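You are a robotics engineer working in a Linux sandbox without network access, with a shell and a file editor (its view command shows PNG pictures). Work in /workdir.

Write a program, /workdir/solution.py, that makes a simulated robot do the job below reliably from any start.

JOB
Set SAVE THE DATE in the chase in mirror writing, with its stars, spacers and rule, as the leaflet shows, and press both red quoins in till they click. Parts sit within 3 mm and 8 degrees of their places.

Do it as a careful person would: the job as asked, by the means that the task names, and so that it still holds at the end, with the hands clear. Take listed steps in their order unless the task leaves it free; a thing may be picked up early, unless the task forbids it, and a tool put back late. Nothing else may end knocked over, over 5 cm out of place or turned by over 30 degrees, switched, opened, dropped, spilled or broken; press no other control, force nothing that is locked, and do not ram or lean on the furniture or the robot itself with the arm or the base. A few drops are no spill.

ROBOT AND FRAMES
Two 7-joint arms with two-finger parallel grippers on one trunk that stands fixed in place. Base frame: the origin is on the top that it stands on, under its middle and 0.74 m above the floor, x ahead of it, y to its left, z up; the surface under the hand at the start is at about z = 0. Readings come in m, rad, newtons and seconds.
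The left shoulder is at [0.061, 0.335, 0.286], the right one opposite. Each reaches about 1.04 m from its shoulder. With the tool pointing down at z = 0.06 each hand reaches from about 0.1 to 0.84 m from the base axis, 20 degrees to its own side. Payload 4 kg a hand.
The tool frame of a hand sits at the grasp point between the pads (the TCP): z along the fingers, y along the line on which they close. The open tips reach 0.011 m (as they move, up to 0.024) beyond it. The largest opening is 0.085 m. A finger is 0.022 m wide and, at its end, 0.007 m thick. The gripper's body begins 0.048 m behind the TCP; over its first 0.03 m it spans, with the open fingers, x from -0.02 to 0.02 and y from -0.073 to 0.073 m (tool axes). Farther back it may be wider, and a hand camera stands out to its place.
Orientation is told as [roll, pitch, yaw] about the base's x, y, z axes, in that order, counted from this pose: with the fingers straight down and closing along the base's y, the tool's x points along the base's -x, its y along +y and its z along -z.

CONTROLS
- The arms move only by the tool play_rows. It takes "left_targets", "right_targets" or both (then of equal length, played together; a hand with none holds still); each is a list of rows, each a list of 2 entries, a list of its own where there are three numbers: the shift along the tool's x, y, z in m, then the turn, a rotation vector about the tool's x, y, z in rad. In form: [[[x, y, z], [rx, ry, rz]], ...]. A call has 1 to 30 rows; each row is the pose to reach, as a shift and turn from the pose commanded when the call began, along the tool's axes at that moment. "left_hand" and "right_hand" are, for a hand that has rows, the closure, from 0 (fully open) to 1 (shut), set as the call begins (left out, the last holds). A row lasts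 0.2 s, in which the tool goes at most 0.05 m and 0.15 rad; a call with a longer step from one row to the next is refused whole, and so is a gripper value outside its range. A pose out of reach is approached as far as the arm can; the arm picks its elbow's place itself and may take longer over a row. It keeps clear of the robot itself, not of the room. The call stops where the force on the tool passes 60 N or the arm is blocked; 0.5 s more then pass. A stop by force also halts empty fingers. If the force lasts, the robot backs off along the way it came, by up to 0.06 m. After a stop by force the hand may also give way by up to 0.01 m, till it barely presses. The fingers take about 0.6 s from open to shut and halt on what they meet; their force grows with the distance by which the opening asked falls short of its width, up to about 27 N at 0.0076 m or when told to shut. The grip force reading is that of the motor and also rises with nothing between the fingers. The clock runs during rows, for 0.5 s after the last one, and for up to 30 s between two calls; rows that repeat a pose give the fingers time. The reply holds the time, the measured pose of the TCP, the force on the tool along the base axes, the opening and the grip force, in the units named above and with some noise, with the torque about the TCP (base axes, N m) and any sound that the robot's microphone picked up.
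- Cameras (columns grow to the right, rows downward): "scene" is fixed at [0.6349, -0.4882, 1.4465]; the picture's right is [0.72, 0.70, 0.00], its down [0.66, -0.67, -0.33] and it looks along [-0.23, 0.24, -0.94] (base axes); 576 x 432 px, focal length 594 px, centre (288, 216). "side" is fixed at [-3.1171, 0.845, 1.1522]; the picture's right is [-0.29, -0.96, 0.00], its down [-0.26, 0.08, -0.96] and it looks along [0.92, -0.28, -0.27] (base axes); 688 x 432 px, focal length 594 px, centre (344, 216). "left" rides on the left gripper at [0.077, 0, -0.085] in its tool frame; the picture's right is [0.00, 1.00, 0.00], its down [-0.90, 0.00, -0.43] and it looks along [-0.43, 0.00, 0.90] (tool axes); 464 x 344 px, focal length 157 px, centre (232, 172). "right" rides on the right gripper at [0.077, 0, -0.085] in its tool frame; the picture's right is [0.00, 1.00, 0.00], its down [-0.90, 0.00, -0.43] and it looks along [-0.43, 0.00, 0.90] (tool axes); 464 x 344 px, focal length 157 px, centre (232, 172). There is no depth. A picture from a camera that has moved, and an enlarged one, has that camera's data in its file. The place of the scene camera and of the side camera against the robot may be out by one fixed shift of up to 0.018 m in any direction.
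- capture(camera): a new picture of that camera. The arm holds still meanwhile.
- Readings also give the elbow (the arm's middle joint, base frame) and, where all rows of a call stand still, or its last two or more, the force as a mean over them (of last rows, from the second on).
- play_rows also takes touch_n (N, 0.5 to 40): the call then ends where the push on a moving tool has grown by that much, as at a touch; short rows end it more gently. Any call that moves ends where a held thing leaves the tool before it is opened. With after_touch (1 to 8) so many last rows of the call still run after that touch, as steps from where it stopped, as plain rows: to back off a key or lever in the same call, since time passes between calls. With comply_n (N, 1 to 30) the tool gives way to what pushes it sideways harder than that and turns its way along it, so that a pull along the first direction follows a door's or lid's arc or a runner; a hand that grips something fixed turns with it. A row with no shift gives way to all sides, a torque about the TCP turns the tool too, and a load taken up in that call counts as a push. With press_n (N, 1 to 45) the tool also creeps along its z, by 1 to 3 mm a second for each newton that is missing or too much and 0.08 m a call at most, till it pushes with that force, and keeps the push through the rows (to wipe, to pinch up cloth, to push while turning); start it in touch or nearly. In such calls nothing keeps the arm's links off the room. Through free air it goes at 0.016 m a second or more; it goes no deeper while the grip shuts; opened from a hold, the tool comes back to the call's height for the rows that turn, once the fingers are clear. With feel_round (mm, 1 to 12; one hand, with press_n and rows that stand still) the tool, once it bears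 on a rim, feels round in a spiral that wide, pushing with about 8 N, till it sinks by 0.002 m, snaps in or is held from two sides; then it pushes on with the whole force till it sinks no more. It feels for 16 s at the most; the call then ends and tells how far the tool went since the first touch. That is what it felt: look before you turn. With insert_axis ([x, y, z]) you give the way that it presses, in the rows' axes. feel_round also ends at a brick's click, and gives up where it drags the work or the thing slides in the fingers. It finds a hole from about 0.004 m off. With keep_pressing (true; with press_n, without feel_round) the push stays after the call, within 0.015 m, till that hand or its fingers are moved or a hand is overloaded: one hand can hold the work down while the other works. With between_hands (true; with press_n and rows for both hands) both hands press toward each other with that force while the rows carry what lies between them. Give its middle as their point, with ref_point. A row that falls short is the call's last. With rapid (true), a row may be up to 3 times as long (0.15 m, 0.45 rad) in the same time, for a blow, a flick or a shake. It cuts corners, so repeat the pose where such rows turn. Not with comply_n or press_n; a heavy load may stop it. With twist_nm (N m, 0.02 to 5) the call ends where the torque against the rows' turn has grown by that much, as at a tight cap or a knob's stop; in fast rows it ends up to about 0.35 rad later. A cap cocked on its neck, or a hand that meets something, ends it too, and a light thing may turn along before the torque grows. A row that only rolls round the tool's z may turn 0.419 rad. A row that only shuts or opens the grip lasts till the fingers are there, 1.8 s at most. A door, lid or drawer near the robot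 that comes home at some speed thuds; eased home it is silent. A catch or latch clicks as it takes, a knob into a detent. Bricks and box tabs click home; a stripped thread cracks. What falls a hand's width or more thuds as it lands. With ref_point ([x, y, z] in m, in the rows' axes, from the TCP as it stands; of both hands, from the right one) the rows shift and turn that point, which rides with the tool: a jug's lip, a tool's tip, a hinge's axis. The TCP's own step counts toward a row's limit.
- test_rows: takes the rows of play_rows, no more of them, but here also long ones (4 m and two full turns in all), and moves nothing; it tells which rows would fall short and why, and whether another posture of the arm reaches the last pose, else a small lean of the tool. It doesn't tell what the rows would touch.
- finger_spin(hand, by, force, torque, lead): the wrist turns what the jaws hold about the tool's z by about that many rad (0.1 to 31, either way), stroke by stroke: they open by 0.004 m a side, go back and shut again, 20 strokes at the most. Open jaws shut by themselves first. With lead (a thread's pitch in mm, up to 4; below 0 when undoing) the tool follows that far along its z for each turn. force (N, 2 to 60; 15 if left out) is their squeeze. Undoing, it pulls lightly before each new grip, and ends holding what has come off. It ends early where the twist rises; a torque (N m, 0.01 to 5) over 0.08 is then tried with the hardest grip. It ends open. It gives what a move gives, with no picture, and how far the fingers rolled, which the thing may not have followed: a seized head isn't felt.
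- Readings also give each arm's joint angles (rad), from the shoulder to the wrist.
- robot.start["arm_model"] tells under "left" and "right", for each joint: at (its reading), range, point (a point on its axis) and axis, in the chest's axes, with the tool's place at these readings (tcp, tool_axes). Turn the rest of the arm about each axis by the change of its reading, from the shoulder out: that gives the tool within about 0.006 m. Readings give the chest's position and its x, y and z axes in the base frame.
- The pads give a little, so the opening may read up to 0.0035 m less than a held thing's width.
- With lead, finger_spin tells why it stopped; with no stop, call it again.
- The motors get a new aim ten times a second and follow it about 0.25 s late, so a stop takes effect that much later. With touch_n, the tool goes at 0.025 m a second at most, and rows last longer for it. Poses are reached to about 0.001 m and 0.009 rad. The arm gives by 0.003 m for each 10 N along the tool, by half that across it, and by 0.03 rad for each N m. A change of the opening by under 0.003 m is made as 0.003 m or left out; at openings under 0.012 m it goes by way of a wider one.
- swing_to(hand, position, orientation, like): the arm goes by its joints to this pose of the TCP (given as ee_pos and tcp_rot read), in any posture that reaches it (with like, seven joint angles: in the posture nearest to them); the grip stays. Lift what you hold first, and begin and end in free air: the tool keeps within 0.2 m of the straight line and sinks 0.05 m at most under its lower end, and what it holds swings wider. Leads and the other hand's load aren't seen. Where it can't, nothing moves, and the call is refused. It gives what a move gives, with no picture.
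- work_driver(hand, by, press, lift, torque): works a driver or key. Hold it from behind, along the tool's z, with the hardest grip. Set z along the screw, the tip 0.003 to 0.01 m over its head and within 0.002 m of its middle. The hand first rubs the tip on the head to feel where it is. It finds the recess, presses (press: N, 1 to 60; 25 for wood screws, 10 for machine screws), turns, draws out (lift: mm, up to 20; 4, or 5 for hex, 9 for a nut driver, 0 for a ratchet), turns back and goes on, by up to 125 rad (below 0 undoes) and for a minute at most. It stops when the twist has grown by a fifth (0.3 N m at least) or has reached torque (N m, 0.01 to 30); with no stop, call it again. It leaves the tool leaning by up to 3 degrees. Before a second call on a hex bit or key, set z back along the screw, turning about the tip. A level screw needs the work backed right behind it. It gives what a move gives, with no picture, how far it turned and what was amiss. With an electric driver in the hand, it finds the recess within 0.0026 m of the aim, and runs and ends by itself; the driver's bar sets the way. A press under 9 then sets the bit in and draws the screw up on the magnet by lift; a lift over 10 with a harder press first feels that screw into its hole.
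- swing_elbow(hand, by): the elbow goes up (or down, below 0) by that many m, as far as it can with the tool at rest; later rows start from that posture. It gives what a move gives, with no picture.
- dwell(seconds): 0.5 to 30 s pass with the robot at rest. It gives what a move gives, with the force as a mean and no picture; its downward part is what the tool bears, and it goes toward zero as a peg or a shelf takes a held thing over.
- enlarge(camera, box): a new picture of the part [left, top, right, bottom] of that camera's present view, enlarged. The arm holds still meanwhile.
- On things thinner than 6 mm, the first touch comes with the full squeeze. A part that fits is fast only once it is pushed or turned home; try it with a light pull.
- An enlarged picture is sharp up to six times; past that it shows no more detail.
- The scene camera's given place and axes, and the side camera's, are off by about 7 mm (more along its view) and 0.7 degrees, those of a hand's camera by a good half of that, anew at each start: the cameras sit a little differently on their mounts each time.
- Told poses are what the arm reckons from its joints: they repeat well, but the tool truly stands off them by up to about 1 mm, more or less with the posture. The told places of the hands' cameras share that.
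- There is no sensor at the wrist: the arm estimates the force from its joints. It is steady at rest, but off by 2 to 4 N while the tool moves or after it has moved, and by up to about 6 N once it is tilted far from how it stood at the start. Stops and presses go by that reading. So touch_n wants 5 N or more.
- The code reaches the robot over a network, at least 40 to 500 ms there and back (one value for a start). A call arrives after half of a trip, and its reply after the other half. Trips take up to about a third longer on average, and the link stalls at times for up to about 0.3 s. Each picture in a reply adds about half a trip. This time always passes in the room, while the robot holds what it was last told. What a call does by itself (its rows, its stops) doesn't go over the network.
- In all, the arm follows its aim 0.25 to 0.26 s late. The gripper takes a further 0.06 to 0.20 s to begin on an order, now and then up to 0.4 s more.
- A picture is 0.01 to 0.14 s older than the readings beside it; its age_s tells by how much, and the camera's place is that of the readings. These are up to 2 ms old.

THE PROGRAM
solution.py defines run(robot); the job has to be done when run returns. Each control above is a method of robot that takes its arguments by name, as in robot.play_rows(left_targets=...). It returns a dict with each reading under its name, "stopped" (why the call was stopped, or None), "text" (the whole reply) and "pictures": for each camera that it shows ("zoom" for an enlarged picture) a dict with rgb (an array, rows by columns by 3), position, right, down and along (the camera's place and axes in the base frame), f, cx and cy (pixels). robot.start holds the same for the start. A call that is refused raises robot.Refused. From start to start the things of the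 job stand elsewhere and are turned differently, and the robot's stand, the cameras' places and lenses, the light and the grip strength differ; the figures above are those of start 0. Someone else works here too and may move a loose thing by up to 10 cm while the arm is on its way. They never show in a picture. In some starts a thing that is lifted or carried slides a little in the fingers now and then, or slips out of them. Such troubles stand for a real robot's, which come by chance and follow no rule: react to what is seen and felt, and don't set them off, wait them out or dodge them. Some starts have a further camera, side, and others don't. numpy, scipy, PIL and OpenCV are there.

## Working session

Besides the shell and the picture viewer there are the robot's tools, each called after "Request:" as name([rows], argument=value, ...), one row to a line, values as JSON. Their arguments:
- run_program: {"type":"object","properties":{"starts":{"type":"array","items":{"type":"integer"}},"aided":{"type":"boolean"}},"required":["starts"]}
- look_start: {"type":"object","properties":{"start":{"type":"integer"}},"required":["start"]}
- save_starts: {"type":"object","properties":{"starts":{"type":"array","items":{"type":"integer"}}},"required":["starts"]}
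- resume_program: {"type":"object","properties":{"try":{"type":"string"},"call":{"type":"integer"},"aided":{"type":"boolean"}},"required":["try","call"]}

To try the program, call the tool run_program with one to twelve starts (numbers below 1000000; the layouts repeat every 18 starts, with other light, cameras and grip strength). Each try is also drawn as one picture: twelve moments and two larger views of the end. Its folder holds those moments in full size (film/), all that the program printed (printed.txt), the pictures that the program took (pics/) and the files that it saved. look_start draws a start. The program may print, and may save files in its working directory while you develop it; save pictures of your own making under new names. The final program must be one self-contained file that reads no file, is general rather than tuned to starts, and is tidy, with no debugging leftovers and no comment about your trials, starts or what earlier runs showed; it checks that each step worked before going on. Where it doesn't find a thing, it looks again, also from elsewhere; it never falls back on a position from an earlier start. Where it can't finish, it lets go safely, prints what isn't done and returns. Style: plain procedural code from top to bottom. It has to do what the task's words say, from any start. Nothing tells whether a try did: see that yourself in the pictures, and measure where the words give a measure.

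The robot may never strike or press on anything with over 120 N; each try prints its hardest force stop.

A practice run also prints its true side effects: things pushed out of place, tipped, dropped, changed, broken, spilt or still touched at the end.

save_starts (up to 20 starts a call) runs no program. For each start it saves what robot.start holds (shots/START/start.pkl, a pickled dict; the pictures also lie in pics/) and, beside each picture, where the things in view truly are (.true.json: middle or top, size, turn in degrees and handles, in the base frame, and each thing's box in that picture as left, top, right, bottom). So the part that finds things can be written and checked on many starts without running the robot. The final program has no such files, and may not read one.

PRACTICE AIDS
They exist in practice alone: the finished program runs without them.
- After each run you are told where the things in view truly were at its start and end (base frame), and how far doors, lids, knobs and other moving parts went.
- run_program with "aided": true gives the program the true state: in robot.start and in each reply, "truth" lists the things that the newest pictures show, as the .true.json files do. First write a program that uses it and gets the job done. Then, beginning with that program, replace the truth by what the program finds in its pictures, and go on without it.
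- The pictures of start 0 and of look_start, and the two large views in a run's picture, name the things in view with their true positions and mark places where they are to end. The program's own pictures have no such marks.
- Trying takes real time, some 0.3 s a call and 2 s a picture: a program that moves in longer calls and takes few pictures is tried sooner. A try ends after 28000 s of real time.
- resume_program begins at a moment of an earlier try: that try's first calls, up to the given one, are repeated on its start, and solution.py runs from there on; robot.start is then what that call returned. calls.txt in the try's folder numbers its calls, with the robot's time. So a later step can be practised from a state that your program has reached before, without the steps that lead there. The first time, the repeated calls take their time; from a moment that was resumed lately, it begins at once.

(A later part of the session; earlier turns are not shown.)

```bash
cd /workdir && cat src/d_move.py
```

```text
# ------------------------------------------------------------------------------------ moving

def note(world, reply):
    """Keeps the readings of a reply."""
    world.readings = reply
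    for line in reply["text"].splitlines():
        if not re.match("left_|right_|clock|chest|head pan|(left|right) joints allow|a touch in row", line) and "as much as was asked" not in line:  #D
            print(("! " if line.startswith("heard") else "  ") + f"{reply['clock']} {line[:200]}")  #D
        for sound in re.findall("snap|click|pop", line) if line.startswith("heard") else []:
            world.clicked = sound != "pop"
    for hand in SIDE:
        roll, pitch, yaw = reply[f"{hand}_tcp_rot"]
        world.tools[hand] = tool_pose(reply[f"{hand}_ee_pos"], yaw, pitch, roll)
    return reply


def tool_of(world):
    return world.tools[world.hand]


def reading(world, name):
    return world.readings[f"{world.hand}_{name}"]


def follow(world, reply):
    """Keeps the readings after a move and makes sure of the held part. Gives the reason for a stop."""
    note(world, reply)
    if held := world.held:
        world.trail = [(tool_of(world) @ held.pose)[:3, 3]] + world.trail[:1]
        if reading(world, "grip_width") < held.width / 2:
            world.held = None
            raise Mishap(f"the {held.kind} has slipped out of the fingers")
    return reply["stopped"]


def play(world, poses, opening=None, **options):
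    """Leads the working hand through the poses. Gives the reason if it was stopped."""
    if opening is not None:
        options[f"{world.hand}_hand"] = max(1 - opening / FULL_OPENING, 0)
    options[f"{world.hand}_targets"] = [row(tool_of(world), goal) for goal in poses]
    return follow(world, world.robot.play_rows(**options))


def move(world, goal, step=0.04, opening=None):
    """Goes straight to a pose through free air. Where the arm gets no farther, it goes back."""
    while True:
        start = tool_of(world)
        poses = glide(world.hand, start, goal, step)
        batch = poses[:20]
        if stopped := play(world, batch + batch[-1:], opening):
            world.blocked = True
            raise Mishap(stopped)
        shift, turn = np.linalg.norm(row(tool_of(world), batch[-1]), axis=1)
        if shift > 0.006 or turn > 0.05:
            print(f"  short {np.round(batch[-1][:3, 3], 3)} at {np.round(tool_of(world)[:3, 3], 3)} {shift:.3f} {turn:.3f} q {reading(world, 'joint angles')} F {reading(world, 'wrist_force')}")  #D
            world.blocked = True
            play(world, glide(world.hand, tool_of(world), start, step)[:30])
            raise Mishap("the arm falls short")
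        if len(poses) == len(batch):
            return


def feel(world, goal, force, step=0.004):
    """Goes slowly toward a pose close by. Tells whether a touch ended the move."""
    poses = glide(world.hand, tool_of(world), goal, max(step, math.dist(tool_of(world)[:3, 3], goal[:3, 3]) / 25))
    return play(world, poses, touch_n=force) is not None


def sink(world, goal, force):
    """Lowers the held part toward a pose below where it will bear, and leaves it barely pressing."""
    if not feel(world, goal, force, 0.002):
        print(f"  no touch {(tool_of(world)[2, 3] - goal[2, 3]) * 1000:.1f}")  #D
        play(world, [raised(tool_of(world), tool_of(world)[2, 3] - goal[2, 3])])


def set_fingers(world, opening):
    play(world, [tool_of(world)] * 2, opening)
    return reading(world, "grip_width")


def intrusion(world, tool):
    """How far the hand, its camera or the wrist come too close to what stands round the open ground."""
    points = apply(tool, [(0, 0, 0), (0, -0.07, -0.06), (0, 0.07, -0.06), CAMERA, (0, 0, -0.15), (0, 0, -0.3)])
    return max(*[0.05, 0.0, 0.0, 0.025, 0.055, 0.055] - look_up(world.room, points), 0)


def burden(world, hand, tool):
    """How awkward a pose is for an arm, what stands about and the parked arm included."""
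    idle = world.parking["left" if hand == "right" else "right"]
    gap = math.dist(apply(tool, (0, 0, -WRIST_TO_TCP))[:2], idle[:2])
    return strain(hand, tool) + 40 * intrusion(world, tool) + 10 * max(0.3 - gap, 0) + 200 * max(0.16 - gap, 0)


def route(world, goal):
    """The poses to head for: the goal, after a detour if the straight way intrudes anywhere."""
    hand, start = world.hand, tool_of(world)

    def cost(goals):
        poses = [tool for a, b in zip([start] + goals, goals) for tool in glide(hand, a, b, 0.04)]
        return max(max(intrusion(world, tool), 0.03 * (leeway(tool) < 0)) for tool in poses) + 0.0002 * len(poses)

    if cost([goal]) < max(intrusion(world, start), intrusion(world, goal)) + 0.015:
        return [goal]
    z = max(start[2, 3], goal[2, 3])
    spots = MAP_POINTS[::15, ::15][world.room[::15, ::15] > 0.08]
    detours = [facing(hand, (x, y, z), twist(hand, end)) for x, y, _ in spots for end in (start, goal)]
    return min([[goal]] + [[via, goal] for via in detours if strain(hand, via) < np.inf], key=cost)


def swing(world, goal):
    """Goes by the joints to a pose high above the table, ending with the elbow up."""
    yaw, pitch, roll = angles(goal)
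    try:
        reply = world.robot.swing_to(hand=world.hand, position=goal[:3, 3].tolist(),
                                     orientation=[roll, pitch, yaw], like=posture(world.hand, goal))
    except world.robot.Refused as refusal:
        print(f"! swing refused {refusal}")  #D
        move(world, goal)
    else:
        if stopped := follow(world, reply):
            raise Mishap(stopped)


def lean_to(world, goal):
    """Changes the lean of the hand on the spot. Led through a large change, the arm would stick its
    elbow out sideways, so it makes that by the joints."""
    if np.linalg.norm(row(tool_of(world), goal)[1]) > 0.25:
        swing(world, goal)
        print(f"   leant {np.round(angles(goal)[1:], 2)} err {np.round(np.array(row(goal, tool_of(world))) * 1000).tolist()} q {reading(world, 'joint angles')} at {world.readings['clock']}")  #D
    else:
        move(world, goal)


def rise(world, height=SWING_HEIGHT):
    """Lifts the hand straight up to a height, and takes most of the lean out of it."""
    high = raised(tool_of(world), max(height - tool_of(world)[2, 3], 0))
    move(world, within_reach(world.hand, high), 0.015)
    lean_to(world, within_reach(world.hand, straightened(high), 0))


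def above(world, hand, tool):
    """A high pose near another one, from which the arm can swing clear of everything."""
    turn = np.clip(twist(hand, tool), -2.4, 2.4)
    for x, y in np.linspace(tool[:2, 3], (0.36, 0.08 * SIDE[hand]), 13):
        high = facing(hand, (x, y, 0.32), turn)
        easy = 0.32 < math.dist((x, y), SHOULDER[hand][:2]) < 0.52 and SIDE[hand] * y > -0.06
        if easy and look_up(world.room, (x, y)) > 0.14:
            break
    return high


def roll_to(world, turn):
    """Turns the hand about its own axis to a given twist, as far as it goes."""
    while abs(change := twist(world.hand, tool_of(world)) - turn) > 0.3:
        start = tool_of(world)
        rolls = np.linspace(0, np.clip(change, -2.8, 2.8), 9)[1:]
        stopped = play(world, [start @ pose(yaw=roll) for roll in rolls])
        if stopped or np.allclose(tool_of(world), start, atol=0.1):
            return


def park(world):
    """Takes the working hand up and aside, out of the other one's way."""
    hand = world.hand
    if hand is not None:
        if tool_of(world)[2, 3] < 0.3:
            move(world, above(world, hand, tool_of(world)))
        swing(world, facing(hand, world.parking[hand], np.clip(twist(hand, tool_of(world)), -2.4, 2.4)))
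        world.hand = None


def unblock(world):
    """Frees an arm that has got no farther: goes up as far as it can and swings to an easy pose."""
    world.blocked = False
    follow(world, world.robot.swing_elbow(hand=world.hand, by=0.3))
    start = tool_of(world)
    play(world, [raised(start, z) for z in np.linspace(0, max(0.25 - start[2, 3], 0), 9)[1:]])
    if tool_of(world)[2, 3] > SWING_HEIGHT:
        swing(world, facing(world.hand, (0.38, 0.12 * SIDE[world.hand], 0.32), twist(world.hand, start) / 2))


def bring_in(world, hand, goal):
    """Swings a hand from its parking place to a high pose, once the other one is parked."""
    park(world)
    world.hand = hand
    roll_to(world, twist(hand, goal))
    swing(world, goal)


def travel(world, hand, goal, step=0.04, opening=None):
    """Brings a hand to a pose above the work, with the other one out of the way."""
    if world.blocked:
        unblock(world)
    if world.hand != hand:
        bring_in(world, hand, above(world, hand, goal))
    for waypoint in route(world, goal):
        move(world, waypoint, step, opening)
    sag = SHOULDER[hand][2] + UPPER_ARM * math.cos(posture(hand, goal)[1]) - reading(world, "elbow")[2]
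    print(f"   travel {hand} {np.round(goal[:3, 3], 3)} sag {sag:.3f} q {reading(world, 'joint angles')}")  #D
    if sag > 0.03:
        follow(world, world.robot.swing_elbow(hand=hand, by=float(sag)))


# ----------------------------------------------------------------------------------- looking

def look(world, points=None):
    """A view by the working hand's camera, enlarged to the given points."""
    hand, camera = world.hand, world.cameras[world.hand]
    if points is None:
        picture = world.robot.capture(camera=hand)["pictures"][hand]
    else:
        camera.pose = tool_of(world) @ camera.on_tool @ camera.mount
        pixels = np.clip(project(camera, points), 0, camera.size)
        low, high = pixels.min(axis=0), pixels.max(axis=0)
        size = camera.size * max(*(high - low) / camera.size, 1 / 6)
        corner = np.clip((low + high - size) / 2, 0, camera.size - size)
        box = np.round([*corner, *(corner + size)]).astype(int).tolist()
        picture = world.robot.enlarge(camera=hand, box=box)["pictures"]["zoom"]
    return make_view(picture, camera.mount, camera.gains)


def credible(world, parts):
    """The parts, less those seen where a closer look has already shown nothing."""
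    return [part for part in parts
            if all(part.kind != kind or apart(part.pose, place) > 0.006 for kind, place in world.mirages)]


def remember(world, parts):
    """Takes newly seen parts into the list of loose ones, in place of what was thought to be there."""
    for part in credible(world, parts):
        former = [old for old in world.loose if apart(old.pose, part.pose) < 0.013]
        if part.kind in SYMMETRIC:
            # A part that looks the same both ways up is taken to stand as it did, or as the letters by it.
            like = ([old for old in former if old.kind == part.kind]
                    or [other for other in parts + world.loose
                        if other.kind not in SYMMETRIC and apart(other.pose, part.pose) < 0.15])
            if sum(other.pose[:2, 0] @ part.pose[:2, 0] for other in like) < 0:
                part.pose = part.pose @ HALF_TURN
        world.loose = [old for old in world.loose if all(old is not gone for gone in former)] + [part]


def note_rule(world, place):
    if place is not None:
        world.loose = [part for part in world.loose if part.kind != "rule"]
        remember(world, [SimpleNamespace(kind="rule", pose=place)])


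def forget(world, place):
    world.loose = [part for part in world.loose if apart(part.pose, place) > 0.005]


def calibrate(world, hand, tray):
    """Works out how a hand's camera sits on it, from views of a tray at several turns and heights."""
    camera = world.cameras[hand]
    views, spots, sights = [], [], []
    sense = np.copysign(1, twist(hand, world.tools[hand]))
    for turn, aside, z in ((1.5, 0, 0.19), (0.7, 0.05, 0.10), (0, -0.07, 0.17), (0, 0.07, 0.17),
                           (-0.7, -0.05, 0.10), (-1.5, 0, 0.19)):
        tool = facing(hand, (*tray[:2], z), sense * turn) @ pose((-0.04, aside, 0))
        with suppress(Mishap):
            travel(world, hand, within_reach(hand, tool, margin=0.03), opening=FULL_OPENING)
        views.append(look(world, corners(pose(tray), 1.2 * z, 1.2 * z)))
        for block in find_blocks(views[-1], tray, 0.16, world.chase, free=(0, 1, 2, 5)):
            middle = block.pose[:3, 3]
            known = [k for k, spot in enumerate(spots) if math.dist(spot, middle) < 0.028]
            sights.append((views[-1], known[0] if known else len(spots), project(views[-1], middle)))
            spots += [] if known else [middle]
    if len(sights) - len(spots) < 8:
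        return False

    def misses(unknowns):
        mount = twisted(np.eye(4), unknowns[:6])
        for view in views:
            view.pose = view.told @ mount
        points = np.c_[unknowns[6:].reshape(-1, 2), np.array(spots)[:, 2]]
        errors = [(project(view, points[k]) - pixel) * view.pose[2, 3] / view.f for view, k, pixel in sights]
        return np.r_[np.ravel(errors), 0.03 * unknowns[:6]]

    result = least_squares(misses, np.r_[np.zeros(6), np.array(spots)[:, :2].ravel()],
                           loss="cauchy", f_scale=0.0005, x_scale=0.001)
    print(f"calibrated {hand} {np.round(result.x[:6] * 1000, 2)} median {np.median(np.abs(result.fun)) * 1000:.3f} sights {len(sights)} spots {len(spots)}")  #D
    if np.median(np.abs(misses(result.x))) > 0.0005:
        return False
    camera.mount = twisted(np.eye(4), result.x[:6])
    for view in views:
        remember(world, find_blocks(view, tray, 0.16, world.chase))
    return True


def map_ground(world, table):
    """Maps how far each point lies inside the open ground, and inside bare table or a tray's floor."""
    def inside(area):
        return MAP_PITCH * (ndimage.distance_transform_edt(area) - ndimage.distance_transform_edt(~area))

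    chase = on_chase(world.chase, MAP_POINTS)
    trays = np.any([tray.area for tray in world.trays], axis=0)
    ground = cv2.morphologyEx((table | chase | trays).astype(np.uint8), cv2.MORPH_CLOSE, disc(7))
    labels, _ = ndimage.label(cv2.morphologyEx(ground, cv2.MORPH_OPEN, disc(3)))
    ground = labels == labels[chase].max()
    world.room = inside(ground)
    world.floors = {0.0: inside(table & ground & ~trays), TRAY_FLOOR: inside(trays) - RIM_WIDTH}
    for (hand, side), y in product(SIDE.items(), (0.30, 0.35, 0.40, 0.45)):
        if look_up(world.room, (0.35, side * y)) > 0.12:
            world.parking[hand] = (0.35, side * y, 0.48)


def scenery(world, margin, without=None):
    """A map of the heights of the trays, the chase and the known parts, all widened by a margin."""
    inside = cv2.resize(world.floors[TRAY_FLOOR], None, fx=4, fy=4)
    on_rim = np.abs(inside + RIM_WIDTH / 2) < RIM_WIDTH / 2 + margin
    heights = np.select([on_rim, inside > -margin], [TRAY_RIM, TRAY_FLOOR])
    boxes = [(world.chase, CHASE_SIZE, margin, CHASE_TOP)]
    boxes += [(world.chase @ pose((0, y, 0)), size, -margin, CHANNEL_FLOOR) for y, *size in CHANNELS]
    for frame, parts in ((world.chase, world.done), (np.eye(4), world.loose)):
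        boxes += [(frame @ part.pose, size_of(part.kind)[:2], margin, (frame @ part.pose)[2, 3] + RELIEF)
                  for part in parts if part is not without]
    for frame, size, growth, height in boxes:
        if min(size) + 2 * growth > 0:
            cv2.fillConvexPoly(heights, cells(heights, corners(frame, *np.add(size, 2 * growth))), height)
    return heights


def raise_hands(world):
    """Lifts both hands clear, parks them elbow up and balances their cameras' colours."""
    for hand in sorted(SIDE, key=lambda hand: -SIDE[hand] * world.tools[hand][1, 3]):
        world.hand = hand
        start = tool_of(world)
        play(world, [raised(start, z) for z in np.linspace(0, max(0.38 - start[2, 3], 0), 9)[1:]], FULL_OPENING)
        note(world, world.robot.swing_elbow(hand=hand, by=0.3))
        swing(world, facing(hand, world.parking[hand], -1.3 * SIDE[hand]))
        world.cameras[hand].gains = colour_gains(look(world))
    world.hand = None


def lookouts():
    """The hands and the poses from which the whole table is in view."""
    return [(hand, tool_pose((x, y, 0.44), np.pi)) for hand, x, y in
            (("left", 0.31, 0.03), ("right", 0.31, -0.06), ("left", 0.24, -0.04), ("right", 0.40, 0.02))]


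def take_stock(world, views):
    """Notes the chase, the trays, the rule and the open ground from views of the whole table."""
    table = np.zeros(MAP_POINTS.shape[:2], bool)
    world.trays, chases = [], []
    for hand, view in views:
        view.pose = view.told @ world.cameras[hand].mount
        table |= surfaces(map_view(view, 0))[0]
        world.trays += [new for new in find_trays(view)
                        if all(math.dist(new.middle, old.middle) > 0.1 for old in world.trays)]
        chases.append(find_chase(view))
    world.chase = next((chase for chase in chases if chase is not None), world.chase)
    if world.chase is not None and world.trays:
        map_ground(world, table)
        for _, view in views:
            note_rule(world, find_rule(view))


def survey(world):
    """Looks over the table from above, and calibrates both cameras on the blocks in the trays."""
    views = []
    for hand, tool in lookouts():
        bring_in(world, hand, tool)
        views.append((hand, look(world)))
        take_stock(world, views)
        if world.chase is not None and len(world.trays) > 1:
            break
    if world.chase is None or not world.trays:
        raise Stuck("the chase or the trays are nowhere to be seen")
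    for hand in sorted(SIDE, key=lambda hand: hand != world.hand):
        trays = sorted(world.trays, key=lambda tray: math.dist(tray.middle, SHOULDER[hand]))
        if not any(calibrate(world, hand, tray.middle) for tray in trays[:1] + trays):
            raise Stuck(f"the {hand} camera does not show the blocks clearly")
    take_stock(world, views)
    print("chase", np.round(world.chase[:3, 3], 4), np.degrees(heading(world.chase)), "trays", [np.round(t.middle, 3) for t in world.trays], world.parking)  #D
    print("loose", " ".join(f"{p.kind}({p.pose[0, 3]:.3f},{p.pose[1, 3]:.3f},{np.degrees(heading(p.pose)):.0f})" for p in world.loose))  #D


def vantage(world, hand, wanted):
    """The pose nearest to a wanted one from which a hand can safely look, and how poor it is."""
    options = []
    for share in (0, 0.15, 0.3):
        inward = pose([*share * (np.array([0.33, 0.1 * SIDE[hand]]) - wanted[:2, 3]), 0])
        tool = within_reach(hand, inward @ wanted, 0.02)
        options.append((burden(world, hand, tool) + 200 * intrusion(world, tool) + 30 * apart(tool, wanted), tool))
    return min(options, key=lambda option: option[0])


def look_from(world, plans, points):
    """Views of some points from the cheapest of several plans, each a hand and its wanted poses."""
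    def cost(plan):
        hand, tools = plan
        change = 0.5 * (hand != world.hand) + 0.15 * abs(twist(hand, tools[0]) - twist(hand, world.tools[hand]))
        return np.mean([min(vantage(world, hand, tool)[0], 20) for tool in tools]) + change

    hand, tools = min(plans, key=cost)
    views = []
    for poorness, tool in (vantage(world, hand, tool) for tool in tools):
        if poorness < 10:
            with suppress(Mishap):
                travel(world, hand, tool, opening=FULL_OPENING)
                views.append(look(world, points))
    return views


def look_down(world, point, height, size):
    """A view of a square of ground from straight above, in a list that is empty if it is out of reach."""
    plans = [(hand, [facing(hand, (*point[:2], height), turn) @ pose((-0.3 * height, 0, 0))])
             for hand, turn in product(SIDE, np.linspace(-2.4, 2.4, 13))]
    return look_from(world, plans, corners(pose((*point[:2], BODY)), size, size))


def look_round(world, point, height, size):
    """Views of a square of ground from four sides."""
    plans = []
    for hand, turn, sense in product(SIDE, np.linspace(-1.8, 1.8, 7), (-1, 1)):
        tools = [facing(hand, (*point[:2], height), turn + sense * more) @ pose((-0.055, aside * height, 0))
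                 for more, aside in ((-0.8, 0.85), (-0.8, -0.85), (0.8, -0.85), (0.8, 0.85))]
        plans.append((hand, tools))
    return look_from(world, plans, corners(pose((*point[:2], BODY)), size, size))


def inspect(world, kind, point):
    """Looks from all sides for a part near a point, other than the known ones. Gives the likeliest
    pose with its score, and whether the part stands upright there on the table or in a tray."""
    views, seen = look_down(world, point, 0.21, 0.24), []
    for view in views:
        seen = find_blocks(view, point, 0.15, world.chase)
        rough = find_rule(view, point[:2], (0.4, 0.4)) if kind == "rule" else None
        if rough is not None and look_up(world.floors[TRAY_FLOOR], rough[:3, 3]) < -RIM_WIDTH - 0.008:
            seen.append(SimpleNamespace(kind=kind, pose=fit_rule(view, rough)[0]))
    strangers = [part.pose for part in credible(world, seen) if part.kind == kind
                 and all(old.kind != kind or apart(old.pose, part.pose) > 0.008 for old in world.loose)]
    remember(world, [part for part in seen if all(part.pose is not other for other in strangers)])
    for place in strangers:
        forget(world, place)
    point = min([place[:3, 3] for place in strangers] or [point], key=lambda other: math.dist(other, point))
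    for _ in range(2):
        views += look_round(world, point, *((0.19, 0.25) if kind == "rule" else (0.12, 0.15)))
        found, score = None, 0
        if len(views) > 2:
            found, score = find_body(views, kind, point, scenery(world, -0.0045), strangers)
        print(f"! inspect {kind} at {np.round(point[:2], 3)} views {len(views)} score {score:.2f} " + ("" if found is None else f"pos {np.round(found[:3, 3], 3)} up {np.round(found[2, :3], 2)} strangers {[np.round(s[:3, 3], 3).tolist() for s in strangers]}"))  #D
        if score < LIKELY or math.dist(found[:2, 3], point[:2]) < 0.05:
            break
        point, views = found[:3, 3], []
    for place in strangers if score > LIKELY else []:
        if math.dist(place[:3, 3], found[:3, 3]) < 0.004 and found[2, 2] > 0.997:
            return SimpleNamespace(kind=kind, pose=place, score=1, standing=True)
    return SimpleNamespace(kind=kind, pose=found, score=score, standing=False)


def search(world, kind):
    """Looks for a stray part: where it was last, then, if one of its kind is still unaccounted
    for, in the trays and all over the open ground. Gives it, or None."""
    points, sightings = list(world.trail), []
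    if sum(part.kind == kind for part in world.loose + world.done) < sum(place.kind == kind for place in forme()):
        last = (points or [world.chase[:3, 3]])[0]
        others = list(MAP_POINTS[10::35, 10::35][world.room[10::35, 10::35] > 0.05])
        others.sort(key=lambda point: math.dist(point, last))
        near = 4 * bool(points)
        points += others[:near] + [tray.middle for tray in world.trays] + others[near:]
    for k, point in enumerate(points):
        if all(math.dist(point[:2], former[:2]) > 0.04 for former in points[:k]):
            sightings.append(inspect(world, kind, point))
            if sightings[-1].score > CERTAIN:
                return sightings[-1]
    if any(part.kind == kind for part in world.loose):
        return None
    return max((part for part in sightings if part.score > LIKELY), key=lambda part: part.score, default=None)
```

```bash
cd /workdir && cat src/e_plan.py
```

```text
# ---------------------------------------------------------------------------------- planning

# A grip tells which hand takes a part of which kind at which pose, the grasp (the tool's pose in the
# part's frame), the part's size across the fingers, their opening before they shut, and a cost. It has
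# a spot if the part is first to be stood there instead of going to its place, and then also a hindrance:
# the share of the cost that comes from lack of room and from earlier failures.

def forme():
    """The places in the chase, in the order in which the leaflet fills them."""
    z = CHANNEL_FLOOR + BODY - CHASE_TOP
    places, quoins = [], []
    for y, kinds in ROWS:
        x = CHANNEL_END
        for kind in kinds:
            places.append(SimpleNamespace(kind=kind, pose=pose((x - WIDTH[kind] / 2, y, z))))
            x -= WIDTH[kind]
        quoins.append(SimpleNamespace(kind="quoin", pose=pose(((x - CHANNEL_END) / 2, y, z))))
    return places + [SimpleNamespace(kind="rule", pose=pose((0, 0, z)))] + quoins


def lifted(place):
    """The pose of a part at the height at which it is carried."""
    return raised(place, CARRY_HEIGHT + BODY - place[2, 3])


def grasp_pose(kind, turn, lean):
    """The tool's pose in the frame of a part, with the pads kept back from its leading face."""
    tool = tool_pose((0, 0, PAD * abs(math.sin(lean)) - BITE), turn, lean) @ pose((0, 0, -TIP))
    lead = PAD * math.cos(lean) + BITE * max(math.tan(lean * math.cos(turn)), 0)
    return pose((min(WIDTH[kind] / 2 - 0.001 - lead, 0), 0, 0)) @ tool


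def effort(world, hand, place, grasp):
    """How awkward it is for a hand to hold a part at a pose, and above it."""
    return max(burden(world, hand, place @ grasp), strain(hand, lifted(place) @ grasp))


def finger_points(opening):
    """Points on the ends of the opened fingers, and on the way that they close."""
    return np.array([(x, side * (opening / 2 + y), TIP) for x in np.linspace(-PAD, PAD, 5)
                     for side in (-1, 1) for y in np.linspace(-FINGER_SLACK, 0.008, 4)])


def finger_room(world, grip):
    """The gap between the opened fingers and the chase or the nearest other part."""
    fingers = apply(grip.pose @ grip.grasp, finger_points(grip.opening))
    neighbours = [part for part in world.loose if 0.005 < apart(part.pose, grip.pose) < 0.1]
    boxes = [(part.pose, size_of(part.kind)[:2]) for part in neighbours]
    return min((np.abs(apply(np.linalg.inv(place), fingers))[:, :2] - np.divide(size, 2)).max(axis=1).min()
               for place, size in boxes + [(world.chase, CHASE_SIZE)])


def setbacks(world, hand, tool):
    """The cost of a grip for being like those that have failed at the same spot."""
    tips = pose((0, 0, TIP))
    return sum(2 + 2 * (hand == other and np.allclose(tool, old, atol=0.12)) for other, old in world.tried
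               if apart(tool @ tips, old @ tips) < 0.012 and abs(tool[:3, 1] @ old[:3, 1]) > 0.9)


def grips_for(world, kind, place):
    """The ways in which either hand can hold an upright part at a pose, cheapest first."""
    options = []
    for hand, turn, lean in product(SIDE, (0, np.pi), np.linspace(-0.35, 0.35, 15)):
        grasp = grasp_pose(kind, turn, lean)
        cost = effort(world, hand, place, grasp) + 8 * abs(lean) + setbacks(world, hand, place @ grasp) / 2
        options.append(SimpleNamespace(kind=kind, hand=hand, grasp=grasp, across=DEPTH[kind],
                                       opening=DEPTH[kind] + 2 * FINGER_SLACK,
                                       stance=pose((0, 0, BODY)), cost=cost, spot=None))
    return sorted((grip for grip in options if grip.cost < np.inf), key=lambda grip: grip.cost)


def direct_grips(world, part, target):
    """The ways to carry an upright part straight to its place."""
    options = []
    for flip in [np.eye(4)] + [HALF_TURN] * (part.kind in PLAIN):
        for grip in grips_for(world, part.kind, target):
            grip.pose = part.pose @ flip
            room = finger_room(world, grip)
            grip.cost += (effort(world, grip.hand, grip.pose, grip.grasp) + 0.2 * (grip.hand != world.hand)
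                          + 500 * max(0.003 - room, 0) + 10 * (room < 0.0007)
                          + setbacks(world, grip.hand, grip.pose @ grip.grasp))
            options.append(grip)
    return options


@lru_cache(None)
def hand_points(opening):
    """Points on the fingers and round the gripper, its camera and the wrist."""
    turns = np.linspace(0, 2 * np.pi, 24, endpoint=False)
    sections = [(0, 0.016, opening / 2 + 0.03, z) for z in np.arange(-0.04, 0, 0.012)]
    sections += [(0, 0.028, 0.08, z) for z in np.arange(-0.07, -0.04, 0.012)]
    sections += [(0, 0.045 - 0.05 * z, 0.065, z) for z in np.arange(-0.32, -0.075, 0.012)]
    sections += [(CAMERA[0], 0.025, 0.025, CAMERA[2] + z) for z in (-0.015, 0, 0.015)]
    rings = [np.c_[x + a * np.cos(turns), b * np.sin(turns), np.full(24, z)] for x, a, b, z in sections]
    return np.concatenate(rings + [finger_points(opening) - [0, 0, back] for back in (0, 0.008, 0.016)])


def scraping(maps, tool, opening):
    """The cost of a pose for touching the scenery, as mapped true to size and widened."""
    points = apply(tool, hand_points(opening))
    tight, wide = (look_up(heights, points) + 0.001 - points[:, 2] for heights in maps)
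    return 12 * (tight.max() > 0) + 100 * tight.clip(0).sum() + 1.5 * (wide.max() > 0)


def stages(kind, tool, back):
    """The poses that lead to a leaning one: high above it, leaning there, and a way back from it."""
    behind = tool @ pose((0, 0, -back))
    high = raised(behind, max(SWING_HEIGHT + 0.06 * (kind == "rule") - behind[2, 3], 0))
    return [straightened(high), high, behind]


def leaning_effort(world, hand, kind, tool):
    """How awkward it is for a hand to get to a pose that may lean far, and perhaps toward a wall."""
    if strain(hand, tool) == np.inf:
        return np.inf
    return (max(burden(world, hand, each) for each in stages(kind, tool, 0.03) + [tool])
            + min(800 * intrusion(world, tool), 12) + 10 * max(0.4 - posture(hand, tool)[5], 0))


def lean_cost(tool):
    """The cost of a pose for leaning; the hand can lean far only with its camera on top."""
    _, pitch, _ = angles(tool)
    if tool[2, 2] > -0.3 or abs(tool[2, 1]) > 0.65 or pitch < -0.62:
        return np.inf
    return abs(pitch) + 4 * abs(tool[2, 1]) + 10 * max(pitch - 1.1, -0.5 - pitch, 0)


def turns_to_go(kind, up):
    """How many more times a part has to be turned over in the hand when this axis of it points up."""
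    _, y, z = np.round(up)
    if z == 1 or (z and kind == "spacer"):
        return 0
    return 2 if z or (y and kind == "rule") else 1


@lru_cache(None)
def holds(kind):
    """The ways to hold a part so as to stand it on any of its faces. Each has the tool's pose in
    the part's frame, and as its stance the part's pose over the spot where it is stood."""
    size = size_of(kind)
    pad = np.array(list(product(np.arange(-0.01, 0.011, 0.002), [0], TIP - np.arange(0.001, 0.025, 0.002))))
    options = []
    aims = [(lean, 0) for lean in np.arange(-0.6, 1.25, 0.1)] + [(0, -0.004), (0, 0.004)]
    for turn, (lean, aside), back in product(CUBE_TURNS, aims, (-0.001, 0.002, 0.005, 0.008)):
        length, across, height = np.abs(turn) @ size
        stance = joined(turn, (0, 0, height / 2)) @ pose((0, 0, BODY - size[2] / 2))
        tool = tool_pose((aside, 0, height / 2), 0, lean) @ pose((0, 0, -TIP - back))
        x, _, z = apply(tool, pad).T
        cover = np.mean((np.abs(x) < length / 2) & (z < height))
        if across < 0.05 and z.min() > 0.002 and cover > 0.08:
            cost = lean_cost(tool) + 20 * max(0.3 - cover, 0) + 50 * abs(aside)
            options.append(SimpleNamespace(kind=kind, grasp=np.linalg.inv(stance) @ tool, across=across,
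                                           opening=across + 2 * FINGER_SLACK, stance=stance,
                                           steps=turns_to_go(kind, turn[2]), cost=cost))
    return options


def free_spots(world, kind, near):
    """Places on the table and in the trays with room for a part, at several headings, and not yet tried."""
    radius = max(WIDTH[kind] / 2 + 0.015, 0.036)
    points = [point + [0, 0, z] for z, room in world.floors.items() if not (z and kind == "rule")
              for point in MAP_POINTS[::5, ::5][room[::5, ::5] > radius]]
    points = [point for point in points if not on_chase(world.chase, point, radius)
              and all(math.dist(point[:2], part.pose[:2, 3]) > radius + WIDTH[part.kind] / 2 + 0.006
                      for part in world.loose)]
    used = world.spots + [place for _, place in world.mirages]
    fresh = [point for point in points if all(math.dist(point[:2], place[:2, 3]) > 0.04 for place in used)]
    points = sorted(fresh or points, key=lambda point: math.dist(point[:2], near[:2, 3]))
    turns = np.arange(12) * np.pi / 6 + world.random.uniform(0, 0.5)
    return [pose(point, yaw) for point in points[::max(len(points) // 100, 1)] for yaw in turns]


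def best_spot(world, grip, near, onward=None):
    """The cost and the free spot of the easiest way to stand a held part down. Given a function
    that tells the cost of going on from there, it counts that in."""
    maps = [scenery(world, margin) for margin in (0.002, 0.008)]
    options = []
    for spot in free_spots(world, grip.kind, near):
        cost = 3 * apart(spot, near) + 20 * max(0.12 - leeway(spot @ DOWN), 0) + world.random.uniform(0, 0.3)
        options.append((cost + leaning_effort(world, grip.hand, grip.kind, spot @ grip.stance @ grip.grasp), spot))
    best = np.inf, None
    for cost, spot in sorted(options, key=lambda option: option[0]):
        if cost < best[0]:
            cost += scraping(maps, spot @ grip.stance @ grip.grasp, grip.across + 2 * FINGER_SLACK)
        if cost < best[0] and onward:
            cost += onward(spot @ grip.stance, maps)
        if cost < best[0]:
            best = cost, spot
    return best


def onward_cost(world, grip, target):
    """A function that tells how awkward the next grip will be, once the part stands at a pose."""
    placings = grips_for(world, grip.kind, target)[:6]
    turnings = [hold for hold in holds(grip.kind)
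                if hold.steps < grip.steps and lean_cost(grip.stance @ hold.grasp) < np.inf][::3]

    def to_place(place, _):
        return min([20] + [each.cost + effort(world, each.hand, place, each.grasp) for each in placings])

    def to_turn(place, maps):
        return min([6] + [scraping(maps, place @ hold.grasp, hold.opening)
                          + min(leaning_effort(world, hand, grip.kind, place @ hold.grasp) for hand in SIDE)
                          for hold in turnings])

    return to_turn if grip.steps else to_place


def relay_grips(world, part, target):
    """The best few ways to carry a part to a free spot, so that it gets nearer to standing upright
    there and can be taken on to its place. Where there is little room, the fingers open less."""
    maps = [scenery(world, margin, without=part) for margin in (0, 0.003)]
    options = []
    for hold in holds(part.kind):
        tool = part.pose @ hold.grasp
        if (cost := hold.cost + lean_cost(tool) + (8 + 3 * len(world.spots)) * hold.steps) < np.inf:
            scrape, opening = min((scraping(maps, tool, opening) + risk, opening)
                                  for opening, risk in ((hold.opening, 0), (hold.across + 0.003, 3)))
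            for hand in SIDE:
                grip = SimpleNamespace(**vars(hold), hand=hand, pose=part.pose)
                grip.opening, grip.hindrance = opening, scrape + setbacks(world, hand, tool)
                grip.cost = cost + grip.hindrance + leaning_effort(world, hand, part.kind, tool)
                options.append(grip)
    chosen = []
    for grip in sorted(options, key=lambda grip: grip.cost):
        if grip.cost < min((other.cost for other in chosen), default=np.inf) and len(chosen) < 6 and not any(
                other.hand == grip.hand and np.allclose(other.stance, grip.stance) for other in chosen):
            cost, grip.spot = best_spot(world, grip, part.pose, onward_cost(world, grip, target))
            grip.cost += cost
            chosen.append(grip)
    return chosen


def choose_grip(world, place, stray=None):
    """Which loose part is to fill a place and how to take it, or how to pick up a stray one.
    Gives None if the stray one cannot be gripped as it lies."""
    target = world.chase @ place.pose
    parts = [stray] if stray else [part for part in world.loose if part.kind == place.kind]
    if not parts:
        raise Stuck(f"no {place.kind} is to be found")
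    options = [] if stray else [grip for part in parts for grip in direct_grips(world, part, target)]
    if min((grip.cost for grip in options), default=np.inf) > 5:
        options += [grip for part in parts for grip in relay_grips(world, part, target)]
    options = [grip for grip in options if grip.cost < np.inf]
    if not options and not stray:
        raise Stuck(f"there is no way to bring the {place.kind} to its place")
    return min(options, key=lambda grip: grip.cost + 2 * (grip.spot is not None), default=None)


def pressing_pose(world, top, turns=(0, np.pi / 2, np.pi, -np.pi / 2)):
    """The hand and the pose in which its shut fingertips rest on a part's top, kept back from its +x side."""
    options = []
    for hand, turn, lean in product(SIDE, turns, np.linspace(-0.35, 0.35, 15)):
        tips = tool_pose((0, 0, 0), turn, lean)
        points = apply(tips, np.c_[rectangle(2 * PAD, 0.014), np.zeros(4)])
        lowest = points[points[:, 2] < points[:, 2].min() + 0.001].mean(axis=0)
        grasp = pose(-lowest - [max((points - lowest)[:, 0].max() - 0.0055, 0), 0, 0]) @ tips @ pose((0, 0, -TIP))
        change = 1 if hand != world.hand else 0.2 * abs(twist(hand, top @ grasp) - twist(hand, tool_of(world)))
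        options.append((effort(world, hand, top, grasp) + 15 * abs(lean) + change, hand, top @ grasp))
    return min(options, key=lambda option: option[0])[1:]


def roomward(world, points):
    """The shift over the table that takes the points of a body farthest from what stands higher than they."""
    maps = [scenery(world, margin) for margin in (0.001, 0.006, 0.011, 0.016)]
    shifts = [pose(yaw=turn)[:3, 0] * length for turn in np.arange(16) * np.pi / 8 for length in (0.01, 0.018, 0.026)]
    return min(shifts, key=lambda shift: sum(
        (look_up(heights, points + share * shift) - points[:, 2]).clip(0).sum()
        for heights in maps for share in (0.5, 1)) + 0.1 * np.linalg.norm(shift))
```

```bash
cd /workdir && cat src/f_job.py
```

```text
# ---------------------------------------------------------------------------------- handling

def sight(world, kind, expected):
    """Looks closely for a loose part where it is expected. Gives its pose, or None."""
    if kind == "rule":
        view = look(world, corners(expected, 0.16, 0.06))
        rough = find_rule(view, expected[:2, 3], (0.24, 0.24))
        found, support = (None, 0) if rough is None else fit_rule(view, rough)
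        seen = [SimpleNamespace(kind="rule", pose=found)] if support > 0.5 else []
    else:
        seen = find_blocks(look(world, corners(expected, 0.06, 0.06)), expected[:3, 3], 0.04, world.chase)
    stale = [part for part in world.loose if apart(part.pose, expected) < 0.005]
    remember(world, seen)
    world.loose = [part for part in world.loose if all(part is not old for old in stale)]
    for part in seen:
        if part.kind == kind and apart(part.pose, expected) < 0.03:
            reverse = kind in SYMMETRIC and part.pose[:2, 0] @ expected[:2, 0] < 0
            return part.pose @ HALF_TURN if reverse else part.pose
    return None


def close_on(world, grip):
    """Feels the last of the way to a part and shuts the fingers on it."""
    start, goal = tool_of(world), grip.pose @ grip.grasp
    forget(world, grip.pose)
    world.trail = [grip.pose[:3, 3]]
    if feel(world, goal, 9) or row(tool_of(world), goal)[0][2] > 0.003:
        move(world, start, 0.015)
        raise Mishap(f"the fingers met something above the {grip.kind}")
    width = set_fingers(world, 0)
    print(f"  gripped {width} for {grip.across:.4f} err {np.round(np.array(row(goal, tool_of(world))) * 1000, 1).tolist()}")  #D
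    if abs(width + 0.001 - grip.across) > (0.0035 if grip.spot is None else 0.0065):
        set_fingers(world, max(width, grip.across) + 2 * FINGER_SLACK)
        move(world, start, 0.015)
        raise Mishap(f"the fingers did not close on the {grip.kind}")
    world.held = SimpleNamespace(**vars(grip) | {"pose": np.linalg.inv(tool_of(world)) @ grip.pose}, width=width)
    world.held.pose[1, 3] -= apply(world.held.pose, (0, 0, size_of(grip.kind)[2] / 2 - BODY))[1]


def take(world, grip):
    """Picks up an upright part, after a last look at it."""
    travel(world, grip.hand, lifted(grip.pose) @ grip.grasp, opening=grip.opening)
    found = sight(world, grip.kind, grip.pose)
    if found is None:
        world.mirages.append((grip.kind, grip.pose))
        world.trail = [grip.pose[:3, 3]]
        raise Mishap(f"the {grip.kind} is not where it was")
    print(f"  seen {grip.kind} off {np.round((np.linalg.inv(grip.pose) @ found)[:3, 3] * 1000, 1)} turn {np.degrees(wrap(heading(found) - heading(grip.pose))):.1f}")  #D
    if apart(found, grip.pose) > 0.015 or abs(wrap(heading(found) - heading(grip.pose))) > 0.15:
        raise Mishap(f"the {grip.kind} has moved")
    if apart(found, grip.pose) > 0.003:
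        move(world, lifted(found) @ grip.grasp)
    grip.pose = found
    close_on(world, grip)
    move(world, lifted(found) @ grip.grasp, 0.015)


def locate_chase(world):
    """Measures where the chase is, from higher up if it is not seen where it was."""
    def fitted(guess):
        view = look(world, corners(guess, *np.add(CHASE_SIZE, 0.02)))
        return view, fit(view, "chase", guess, reaches=(0.008, 0.004, 0.002, 0.001))[0]

    view, found = fitted(world.chase)
    print(f"  chase off {np.round((np.linalg.inv(world.chase) @ found)[:2, 3] * 1000, 2)} turn {np.degrees(wrap(heading(found) - heading(world.chase))):.2f}")  #D
    if not shows_chase(view, found):
        start = tool_of(world)
        move(world, above(world, world.hand, start), 0.03)
        found = find_chase(look(world))
        print(f"! chase doubted {None if found is None else np.round(row(world.chase, found), 4).tolist()}")  #D
        if found is None:
            raise Mishap("the chase is not to be seen")
        world.chase = found
        move(world, start, 0.03)
        found = fitted(found)[1]
    world.chase = found


def centred(view, place, centres):
    """The pose of a held part, moved across the view to where the jaws have had the last letters."""
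    if not centres:
        return place
    aside = np.median(centres[-3:]) - apply(np.linalg.inv(view.pose), place[:3, 3])[0]
    return pose(aside * view.pose[:3, 0]) @ place


def locate_held(world):
    """Measures how the part sits in the fingers, where it may have sunk and tilted."""
    held, centres = world.held, world.centres[world.hand]
    expected = tool_of(world) @ held.pose
    size = (0.15, 0.02) if held.kind == "rule" else (0.04, 0.04)
    view = look(world, corners(raised(expected, -0.003), *size))
    expected = centred(view, expected, centres)
    if held.kind == "rule":
        found, support = fit_rule(view, expected)
    else:
        starts = [raised(expected, -sunk) @ pose((0, aside, 0)) for sunk in np.arange(-0.0015, 0.007, 0.0015)
                  for aside in ((0,) if centres else (-0.001, 0, 0.001))]
        found, support = max((fit(view, held.kind, start, (1, 2, 5), (0.001, 0.0007)) for start in starts),
                             key=lambda result: result[1])
    if held.kind not in PLAIN:
        tilted, more = fit(view, held.kind, found, (0, 1, 2, 4, 5))
        print(f"  tilted {np.round(np.array(row(expected, tilted)) * 1000, 1).tolist()} support {more:.2f}")  #D
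        if more > support + 0.08 and (support < 0.4 or abs(row(found, tilted)[1][1]) > 0.06):
            found, support = tilted, more
        if support < 0.4:
            raise Mishap(f"the {held.kind} is not seen in the fingers")
        centres.append(apply(np.linalg.inv(view.pose), found[:3, 3])[0])
    print(f"  held {np.round(np.array(row(expected, found)) * 1000, 1).tolist()} support {support:.2f} in view x {(np.linalg.inv(view.pose) @ found)[0, 3] * 1000:.2f}")  #D
    held.pose = np.linalg.inv(tool_of(world)) @ centred(view, found if support >= 0.4 else expected, centres)


def holding_at(world, place):
    """The tool pose that has the held part at a pose."""
    return place @ np.linalg.inv(world.held.pose)


def held_error(world, place):
    """The shift and the turn by which the held part is off a pose."""
    return np.array(row(place, tool_of(world) @ world.held.pose))


def let_go(world, away):
    """Opens the fingers a little and draws them off the part, to a pose."""
    held, world.held = world.held, None
    world.trail = world.trail[:1]
    set_fingers(world, held.width + 0.009)
    move(world, away, 0.02)


def lower(world, entry, seated):
    """Lowers the held part into the chase till it is no higher than seated above its place.
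    Where it catches on the rim, it is tried a little to either side."""
    for aside in (0, 0.001, -0.001, 0.002, -0.002):
        aim = entry @ pose((0, aside, 0))
        mouth = raised(aim, CHASE_TOP - CHANNEL_FLOOR + 0.003)
        if feel(world, holding_at(world, mouth), 9) and held_error(world, mouth)[0, 2] > 0.002:
            raise Mishap(f"something is in the way of the {world.held.kind}")
        print(f"  mouth {np.round(held_error(world, mouth) * 1000, 1).tolist()}")  #D
        sink(world, holding_at(world, raised(aim, -0.005)), 7)
        for _ in range(3):
            height = held_error(world, entry)[0, 2]
            print(f"  down {np.round(held_error(world, entry) * 1000, 1).tolist()} F {reading(world, 'wrist_force')}")  #D
            if height < seated:
                return
            sink(world, raised(tool_of(world), -height - 0.005), 11)
            if held_error(world, entry)[0, 2] > max(height - 0.0005, seated):
                print(f"  stays {np.round(held_error(world, entry) * 1000, 1).tolist()}")  #D
                break
        move(world, raised(tool_of(world), CHASE_TOP - CHANNEL_FLOOR + 0.003 - held_error(world, entry)[0, 2]))
    raise Mishap(f"the {world.held.kind} does not go in")


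def put(world, place):
    """Sets the held part into the chase, a little short of its place, and slides it home.
    With each new try it goes in farther back, in case its neighbour has been pushed along."""
    slides = place.kind not in ("rule", "quoin")
    world.entries += 1
    gap = pose((-min(0.004 * world.entries, 0.012) * slides, 0, 0))
    for _ in range(3):
        former = world.chase
        travel(world, world.hand, holding_at(world, lifted(former @ place.pose @ gap)), 0.03)
        locate_chase(world)
        if apart(former @ place.pose, world.chase @ place.pose) < 0.008:
            break
    locate_held(world)
    world.clicked = False
    home = world.chase @ place.pose
    lower(world, home @ gap, 0.0075 if place.kind == "quoin" else 0.004)
    if slides:
        start = raised(tool_of(world), 0.001)
        goal = pose(home[:3, 0] * (0.001 - held_error(world, home)[0, 0])) @ start
        play(world, [start] + glide(world.hand, start, goal, 0.0015), touch_n=9)
        print(f"  slid {np.round(held_error(world, home) * 1000, 1).tolist()} F {reading(world, 'wrist_force')}")  #D
    let_go(world, raised(tool_of(world), 0.04))


def matches(kind, found, home):
    """Whether a part at a pose is in its place. A quoin may still stand proud of it."""
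    print(f"  check {kind} {np.round(np.array(row(home, found)) * 1000, 1).tolist()}")  #D
    if kind == "quoin":
        found = raised(found, -np.clip(found[2, 3] - home[2, 3], 0, QUOIN_TAPER))
    flips = [np.eye(4)] + [HALF_TURN] * (kind in SYMMETRIC)
    return any(np.all(np.linalg.norm(row(home, found @ flip), axis=1) < [0.0027, 0.11]) for flip in flips)


def stands_at(view, kind, home):
    """Whether the view shows a part in its place."""
    found, support = fit_rule(view, home) if kind == "rule" else fit(view, kind, home)
    print(f"  support {kind} {support:.2f}")  #D
    return support > (0.35 if kind in SYMMETRIC else 0.5) and matches(kind, found, home)


def check(world, place):
    """Looks whether a part stands in its place, a second time from higher up if need be."""
    for again in (False, True):
        if again:
            move(world, within_reach(world.hand, raised(tool_of(world), 0.04), 0.01), opening=0.06)
            locate_chase(world)
        home = world.chase @ place.pose
        if stands_at(look(world, corners(home, WIDTH[place.kind] + 0.035, 0.05)), place.kind, home):
            return
    raise Mishap(f"the {place.kind} is not seen in its place")


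def press(world, place):
    """Presses a quoin in with the shut fingertips, harder each time, till it clicks."""
    hand, goal = pressing_pose(world, world.chase @ place.pose)
    if hand != world.hand:
        travel(world, hand, raised(goal, 0.04), opening=0.04)
        locate_chase(world)
        hand, goal = pressing_pose(world, world.chase @ place.pose)
    travel(world, hand, raised(goal, 0.04), opening=0)
    for force in (22, 30, 38):
        move(world, raised(goal, 0.01))
        heights = [*np.arange(0.008, -0.0005 * force - 0.006, -0.0015), -0.01, 0.01]
        play(world, [raised(goal, height) for height in heights], touch_n=force, after_touch=2)
        print(f"  press {force} z {(tool_of(world)[2, 3] - goal[2, 3]) * 1000:.1f} clicked {world.clicked}")  #D
        if world.clicked:
            break
    move(world, raised(goal, 0.03))
    set_fingers(world, 0.04)
    if not world.clicked:
        raise Mishap("the quoin does not click")


def lead_in(world, hand, poses, opening=None):
    """Brings a hand through the stages that lead to a leaning pose."""
    straight, high, behind = poses
    travel(world, hand, straight, 0.03, opening)
    lean_to(world, high)
    move(world, behind, 0.02)
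    print(f"   led in {np.round(angles(behind)[1:], 2)} q {reading(world, 'joint angles')} nominal {np.round(posture(hand, behind), 2)}")  #D


def set_down(world, spot):
    """Stands the held part on a free spot."""
    kind, tool = world.held.kind, holding_at(world, spot @ world.held.stance)
    world.spots.append(spot)
    lead_in(world, world.hand, stages(kind, raised(tool, 0.04), 0))
    sink(world, raised(tool, -0.004), 7)
    print(f"  set down {np.round(np.array(row(tool, tool_of(world))) * 1000, 1).tolist()} z {(tool_of(world)[2, 3] - tool[2, 3]) * 1000:.1f} q {reading(world, 'joint angles')}")  #D
    _, high, behind = stages(kind, tool_of(world), 0.03)
    let_go(world, behind)
    rise(world, high[2, 3])


def relay(world, grip):
    """Picks up a part, whichever way it lies, and stands it on a free spot."""
    poses = stages(grip.kind, grip.pose @ grip.grasp, 0.03)
    lead_in(world, grip.hand, poses, grip.opening)
    close_on(world, grip)
    rise(world, poses[0][2, 3])
    set_down(world, grip.spot)


def drag(world, part):
    """Draws a hemmed-in part toward more room, with the shut fingertips pressed on its top."""
    body = solid(part.kind)
    points = apply(part.pose @ pose((0, 0, -BODY / 2)), (body.on_edges @ body.vertices).reshape(-1, 3))
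    x, y = max((part.pose[:2, :3] * size_of(part.kind)).T, key=np.linalg.norm)
    top = pose((*points.mean(axis=0)[:2], points[:, 2].max()), math.atan2(y, x))
    forget(world, part.pose)
    shift = roomward(world, points)
    hand, goal = pressing_pose(world, top, (0, np.pi))
    world.trail = [top[:3, 3] + shift]
    travel(world, hand, raised(goal, 0.04), opening=0)
    move(world, raised(goal, 0.012))
    touched = feel(world, raised(goal, -np.ptp(points[:, 2])), 6, 0.003)
    print(f"! drag {np.round(shift, 3)} touched {touched} z {(tool_of(world)[2, 3] - goal[2, 3]) * 1000:.1f}")  #D
    if touched:
        play(world, glide(hand, tool_of(world), pose(shift) @ tool_of(world), 0.002), press_n=8)
    rise(world)


def recover(world):
    """After a mishap: lifts the hand clear and puts down what it still holds."""
    if world.blocked:
        unblock(world)
    if world.hand:
        rise(world)
    if world.held:
        cost, spot = best_spot(world, world.held, tool_of(world))
        if cost == np.inf:
            raise Stuck(f"there is no room to put the {world.held.kind} down")
        set_down(world, spot)


# ----------------------------------------------------------------------------------- the job

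def advance(world, place):
    """Takes the next step toward filling a place. Tells whether it is filled."""
    kind, home, stray = place.kind, world.chase @ place.pose, None
    if world.trail or all(part.kind != kind for part in world.loose):
        stray = search(world, kind)
        world.trail = [stray.pose[:3, 3]] if stray and not stray.standing else []
        if stray and stray.standing:
            remember(world, [stray])
            stray = None
        elif stray and matches(kind, stray.pose, home):
            if kind == "quoin" and not world.clicked:
                press(world, place)
            return True
    grip = choose_grip(world, place, stray)
    if grip is None or (grip.spot is not None and grip.hindrance > 6 + 3 * world.drags):
        print(f"! hindrance {grip and grip.hindrance}")  #D
        world.drags += 1
        drag(world, stray or grip)
        return False
    world.drags = 0
    print(("! " if grip.spot is not None else "") + f"{kind}: {grip.hand} cost {grip.cost:.2f} pick {np.round(angles(grip.pose @ grip.grasp)[1:], 2)} twist {twist(grip.hand, grip.pose @ grip.grasp):.1f} clock {world.readings['clock']}" + ("" if grip.spot is None else f" relay steps {grip.steps} to {np.round(grip.spot[:3, 3], 3)} lean {angles(grip.stance @ grip.grasp)[1]:.2f} twist {twist(grip.hand, grip.spot @ grip.stance @ grip.grasp):.1f}"))  #D
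    world.tried.append((grip.hand, grip.pose @ grip.grasp))
    if grip.spot is not None:
        relay(world, grip)
        return False
    take(world, grip)
    world.tried.append((grip.hand, home @ grip.grasp))
    put(world, place)
    if kind == "quoin":
        press(world, place)
    check(world, place)
    return True


def start_afresh(world):
    """Clears what is remembered of the attempts at one place."""
    world.trail = []  # where a part that may have gone astray was last
    world.tried = []  # the hands and poses that have been used
    world.spots = []  # the spots on which the part has been stood
    world.mirages = []  # the kinds and poses that a closer look has not borne out
    world.entries = 0  # how often the part has been brought to its place
    world.drags = 0  # how often it has been dragged since the last grip
    world.clicked = False


def fill(world, place):
    """Brings a part of the right kind to a place, trying again after each mishap."""
    mishap = None
    for _ in range(24):
        try:
            if mishap:
                recover(world)
            mishap = None
            if advance(world, place):
                world.done.append(place)
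                start_afresh(world)
                return
        except (Mishap, world.robot.Refused) as reason:
            print(f"! mishap at {world.readings['clock']}: {reason}")  #D
            mishap = reason
    raise Stuck(f"the {place.kind} cannot be set: {mishap or 'it does not come to stand upright'}")


def review(world):
    """Looks over the forme from above. Gives the places that are not filled as they should be."""
    doubtful = world.done
    for x in (0.04, -0.04, 0):
        for view in look_down(world, apply(world.chase, (x, 0, 0)), 0.15, 0.21) if doubtful else []:
            chase = fit(view, "chase", world.chase, reaches=(0.004, 0.002, 0.001))[0]
            doubtful = [place for place in doubtful if not stands_at(view, place.kind, chase @ place.pose)]
    return doubtful


def withdraw(world):
    """Puts down what is still held and takes the hands clear of the work."""
    for _ in range(3):
        with suppress(Mishap, Stuck, world.robot.Refused):
            recover(world)
            park(world)
            return


def new_world(robot):
    """All that is known about the robot and the work."""
    world = SimpleNamespace(
        robot=robot, tools={}, cameras={}, random=np.random.default_rng(0),
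        hand=None,  # the hand at work, while the other one is parked
        parking={hand: (0.35, 0.25 * side, 0.48) for hand, side in SIDE.items()},
        held=None,  # the grip on the part in the fingers, with the part's pose in the tool's frame
        centres={hand: [] for hand in SIDE},  # where each camera has seen letters between the jaws
        chase=None, trays=[], room=None, floors=None,
        loose=[],  # the parts that stand upright off the chase
        done=[],  # the places that are filled
        blocked=False)
    start_afresh(world)
    note(world, robot.start)
    for hand in SIDE:
        camera = make_view(robot.start["pictures"][hand], np.eye(4), 1)
        camera.on_tool = np.linalg.inv(world.tools[hand]) @ camera.told
        camera.size = np.array(camera.rgb.shape[1::-1])
        camera.mount, camera.gains = np.eye(4), 1
        world.cameras[hand] = camera
    return world


def run(robot):
    """Does the job, and says what is left of it if it cannot be finished."""
    world = new_world(robot)
    places, amiss = forme(), []
    try:
        raise_hands(world)
        survey(world)
        for place in places:
            fill(world, place)
        amiss = review(world)
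    except (Mishap, Stuck, robot.Refused) as reason:
        print(f"Not done, or not checked: {reason}")
    withdraw(world)
    for place in amiss + places[len(world.done):]:
        print(f"Not done: the {place.kind} at {np.round(place.pose[:2, 3], 3)} in the chase")
```

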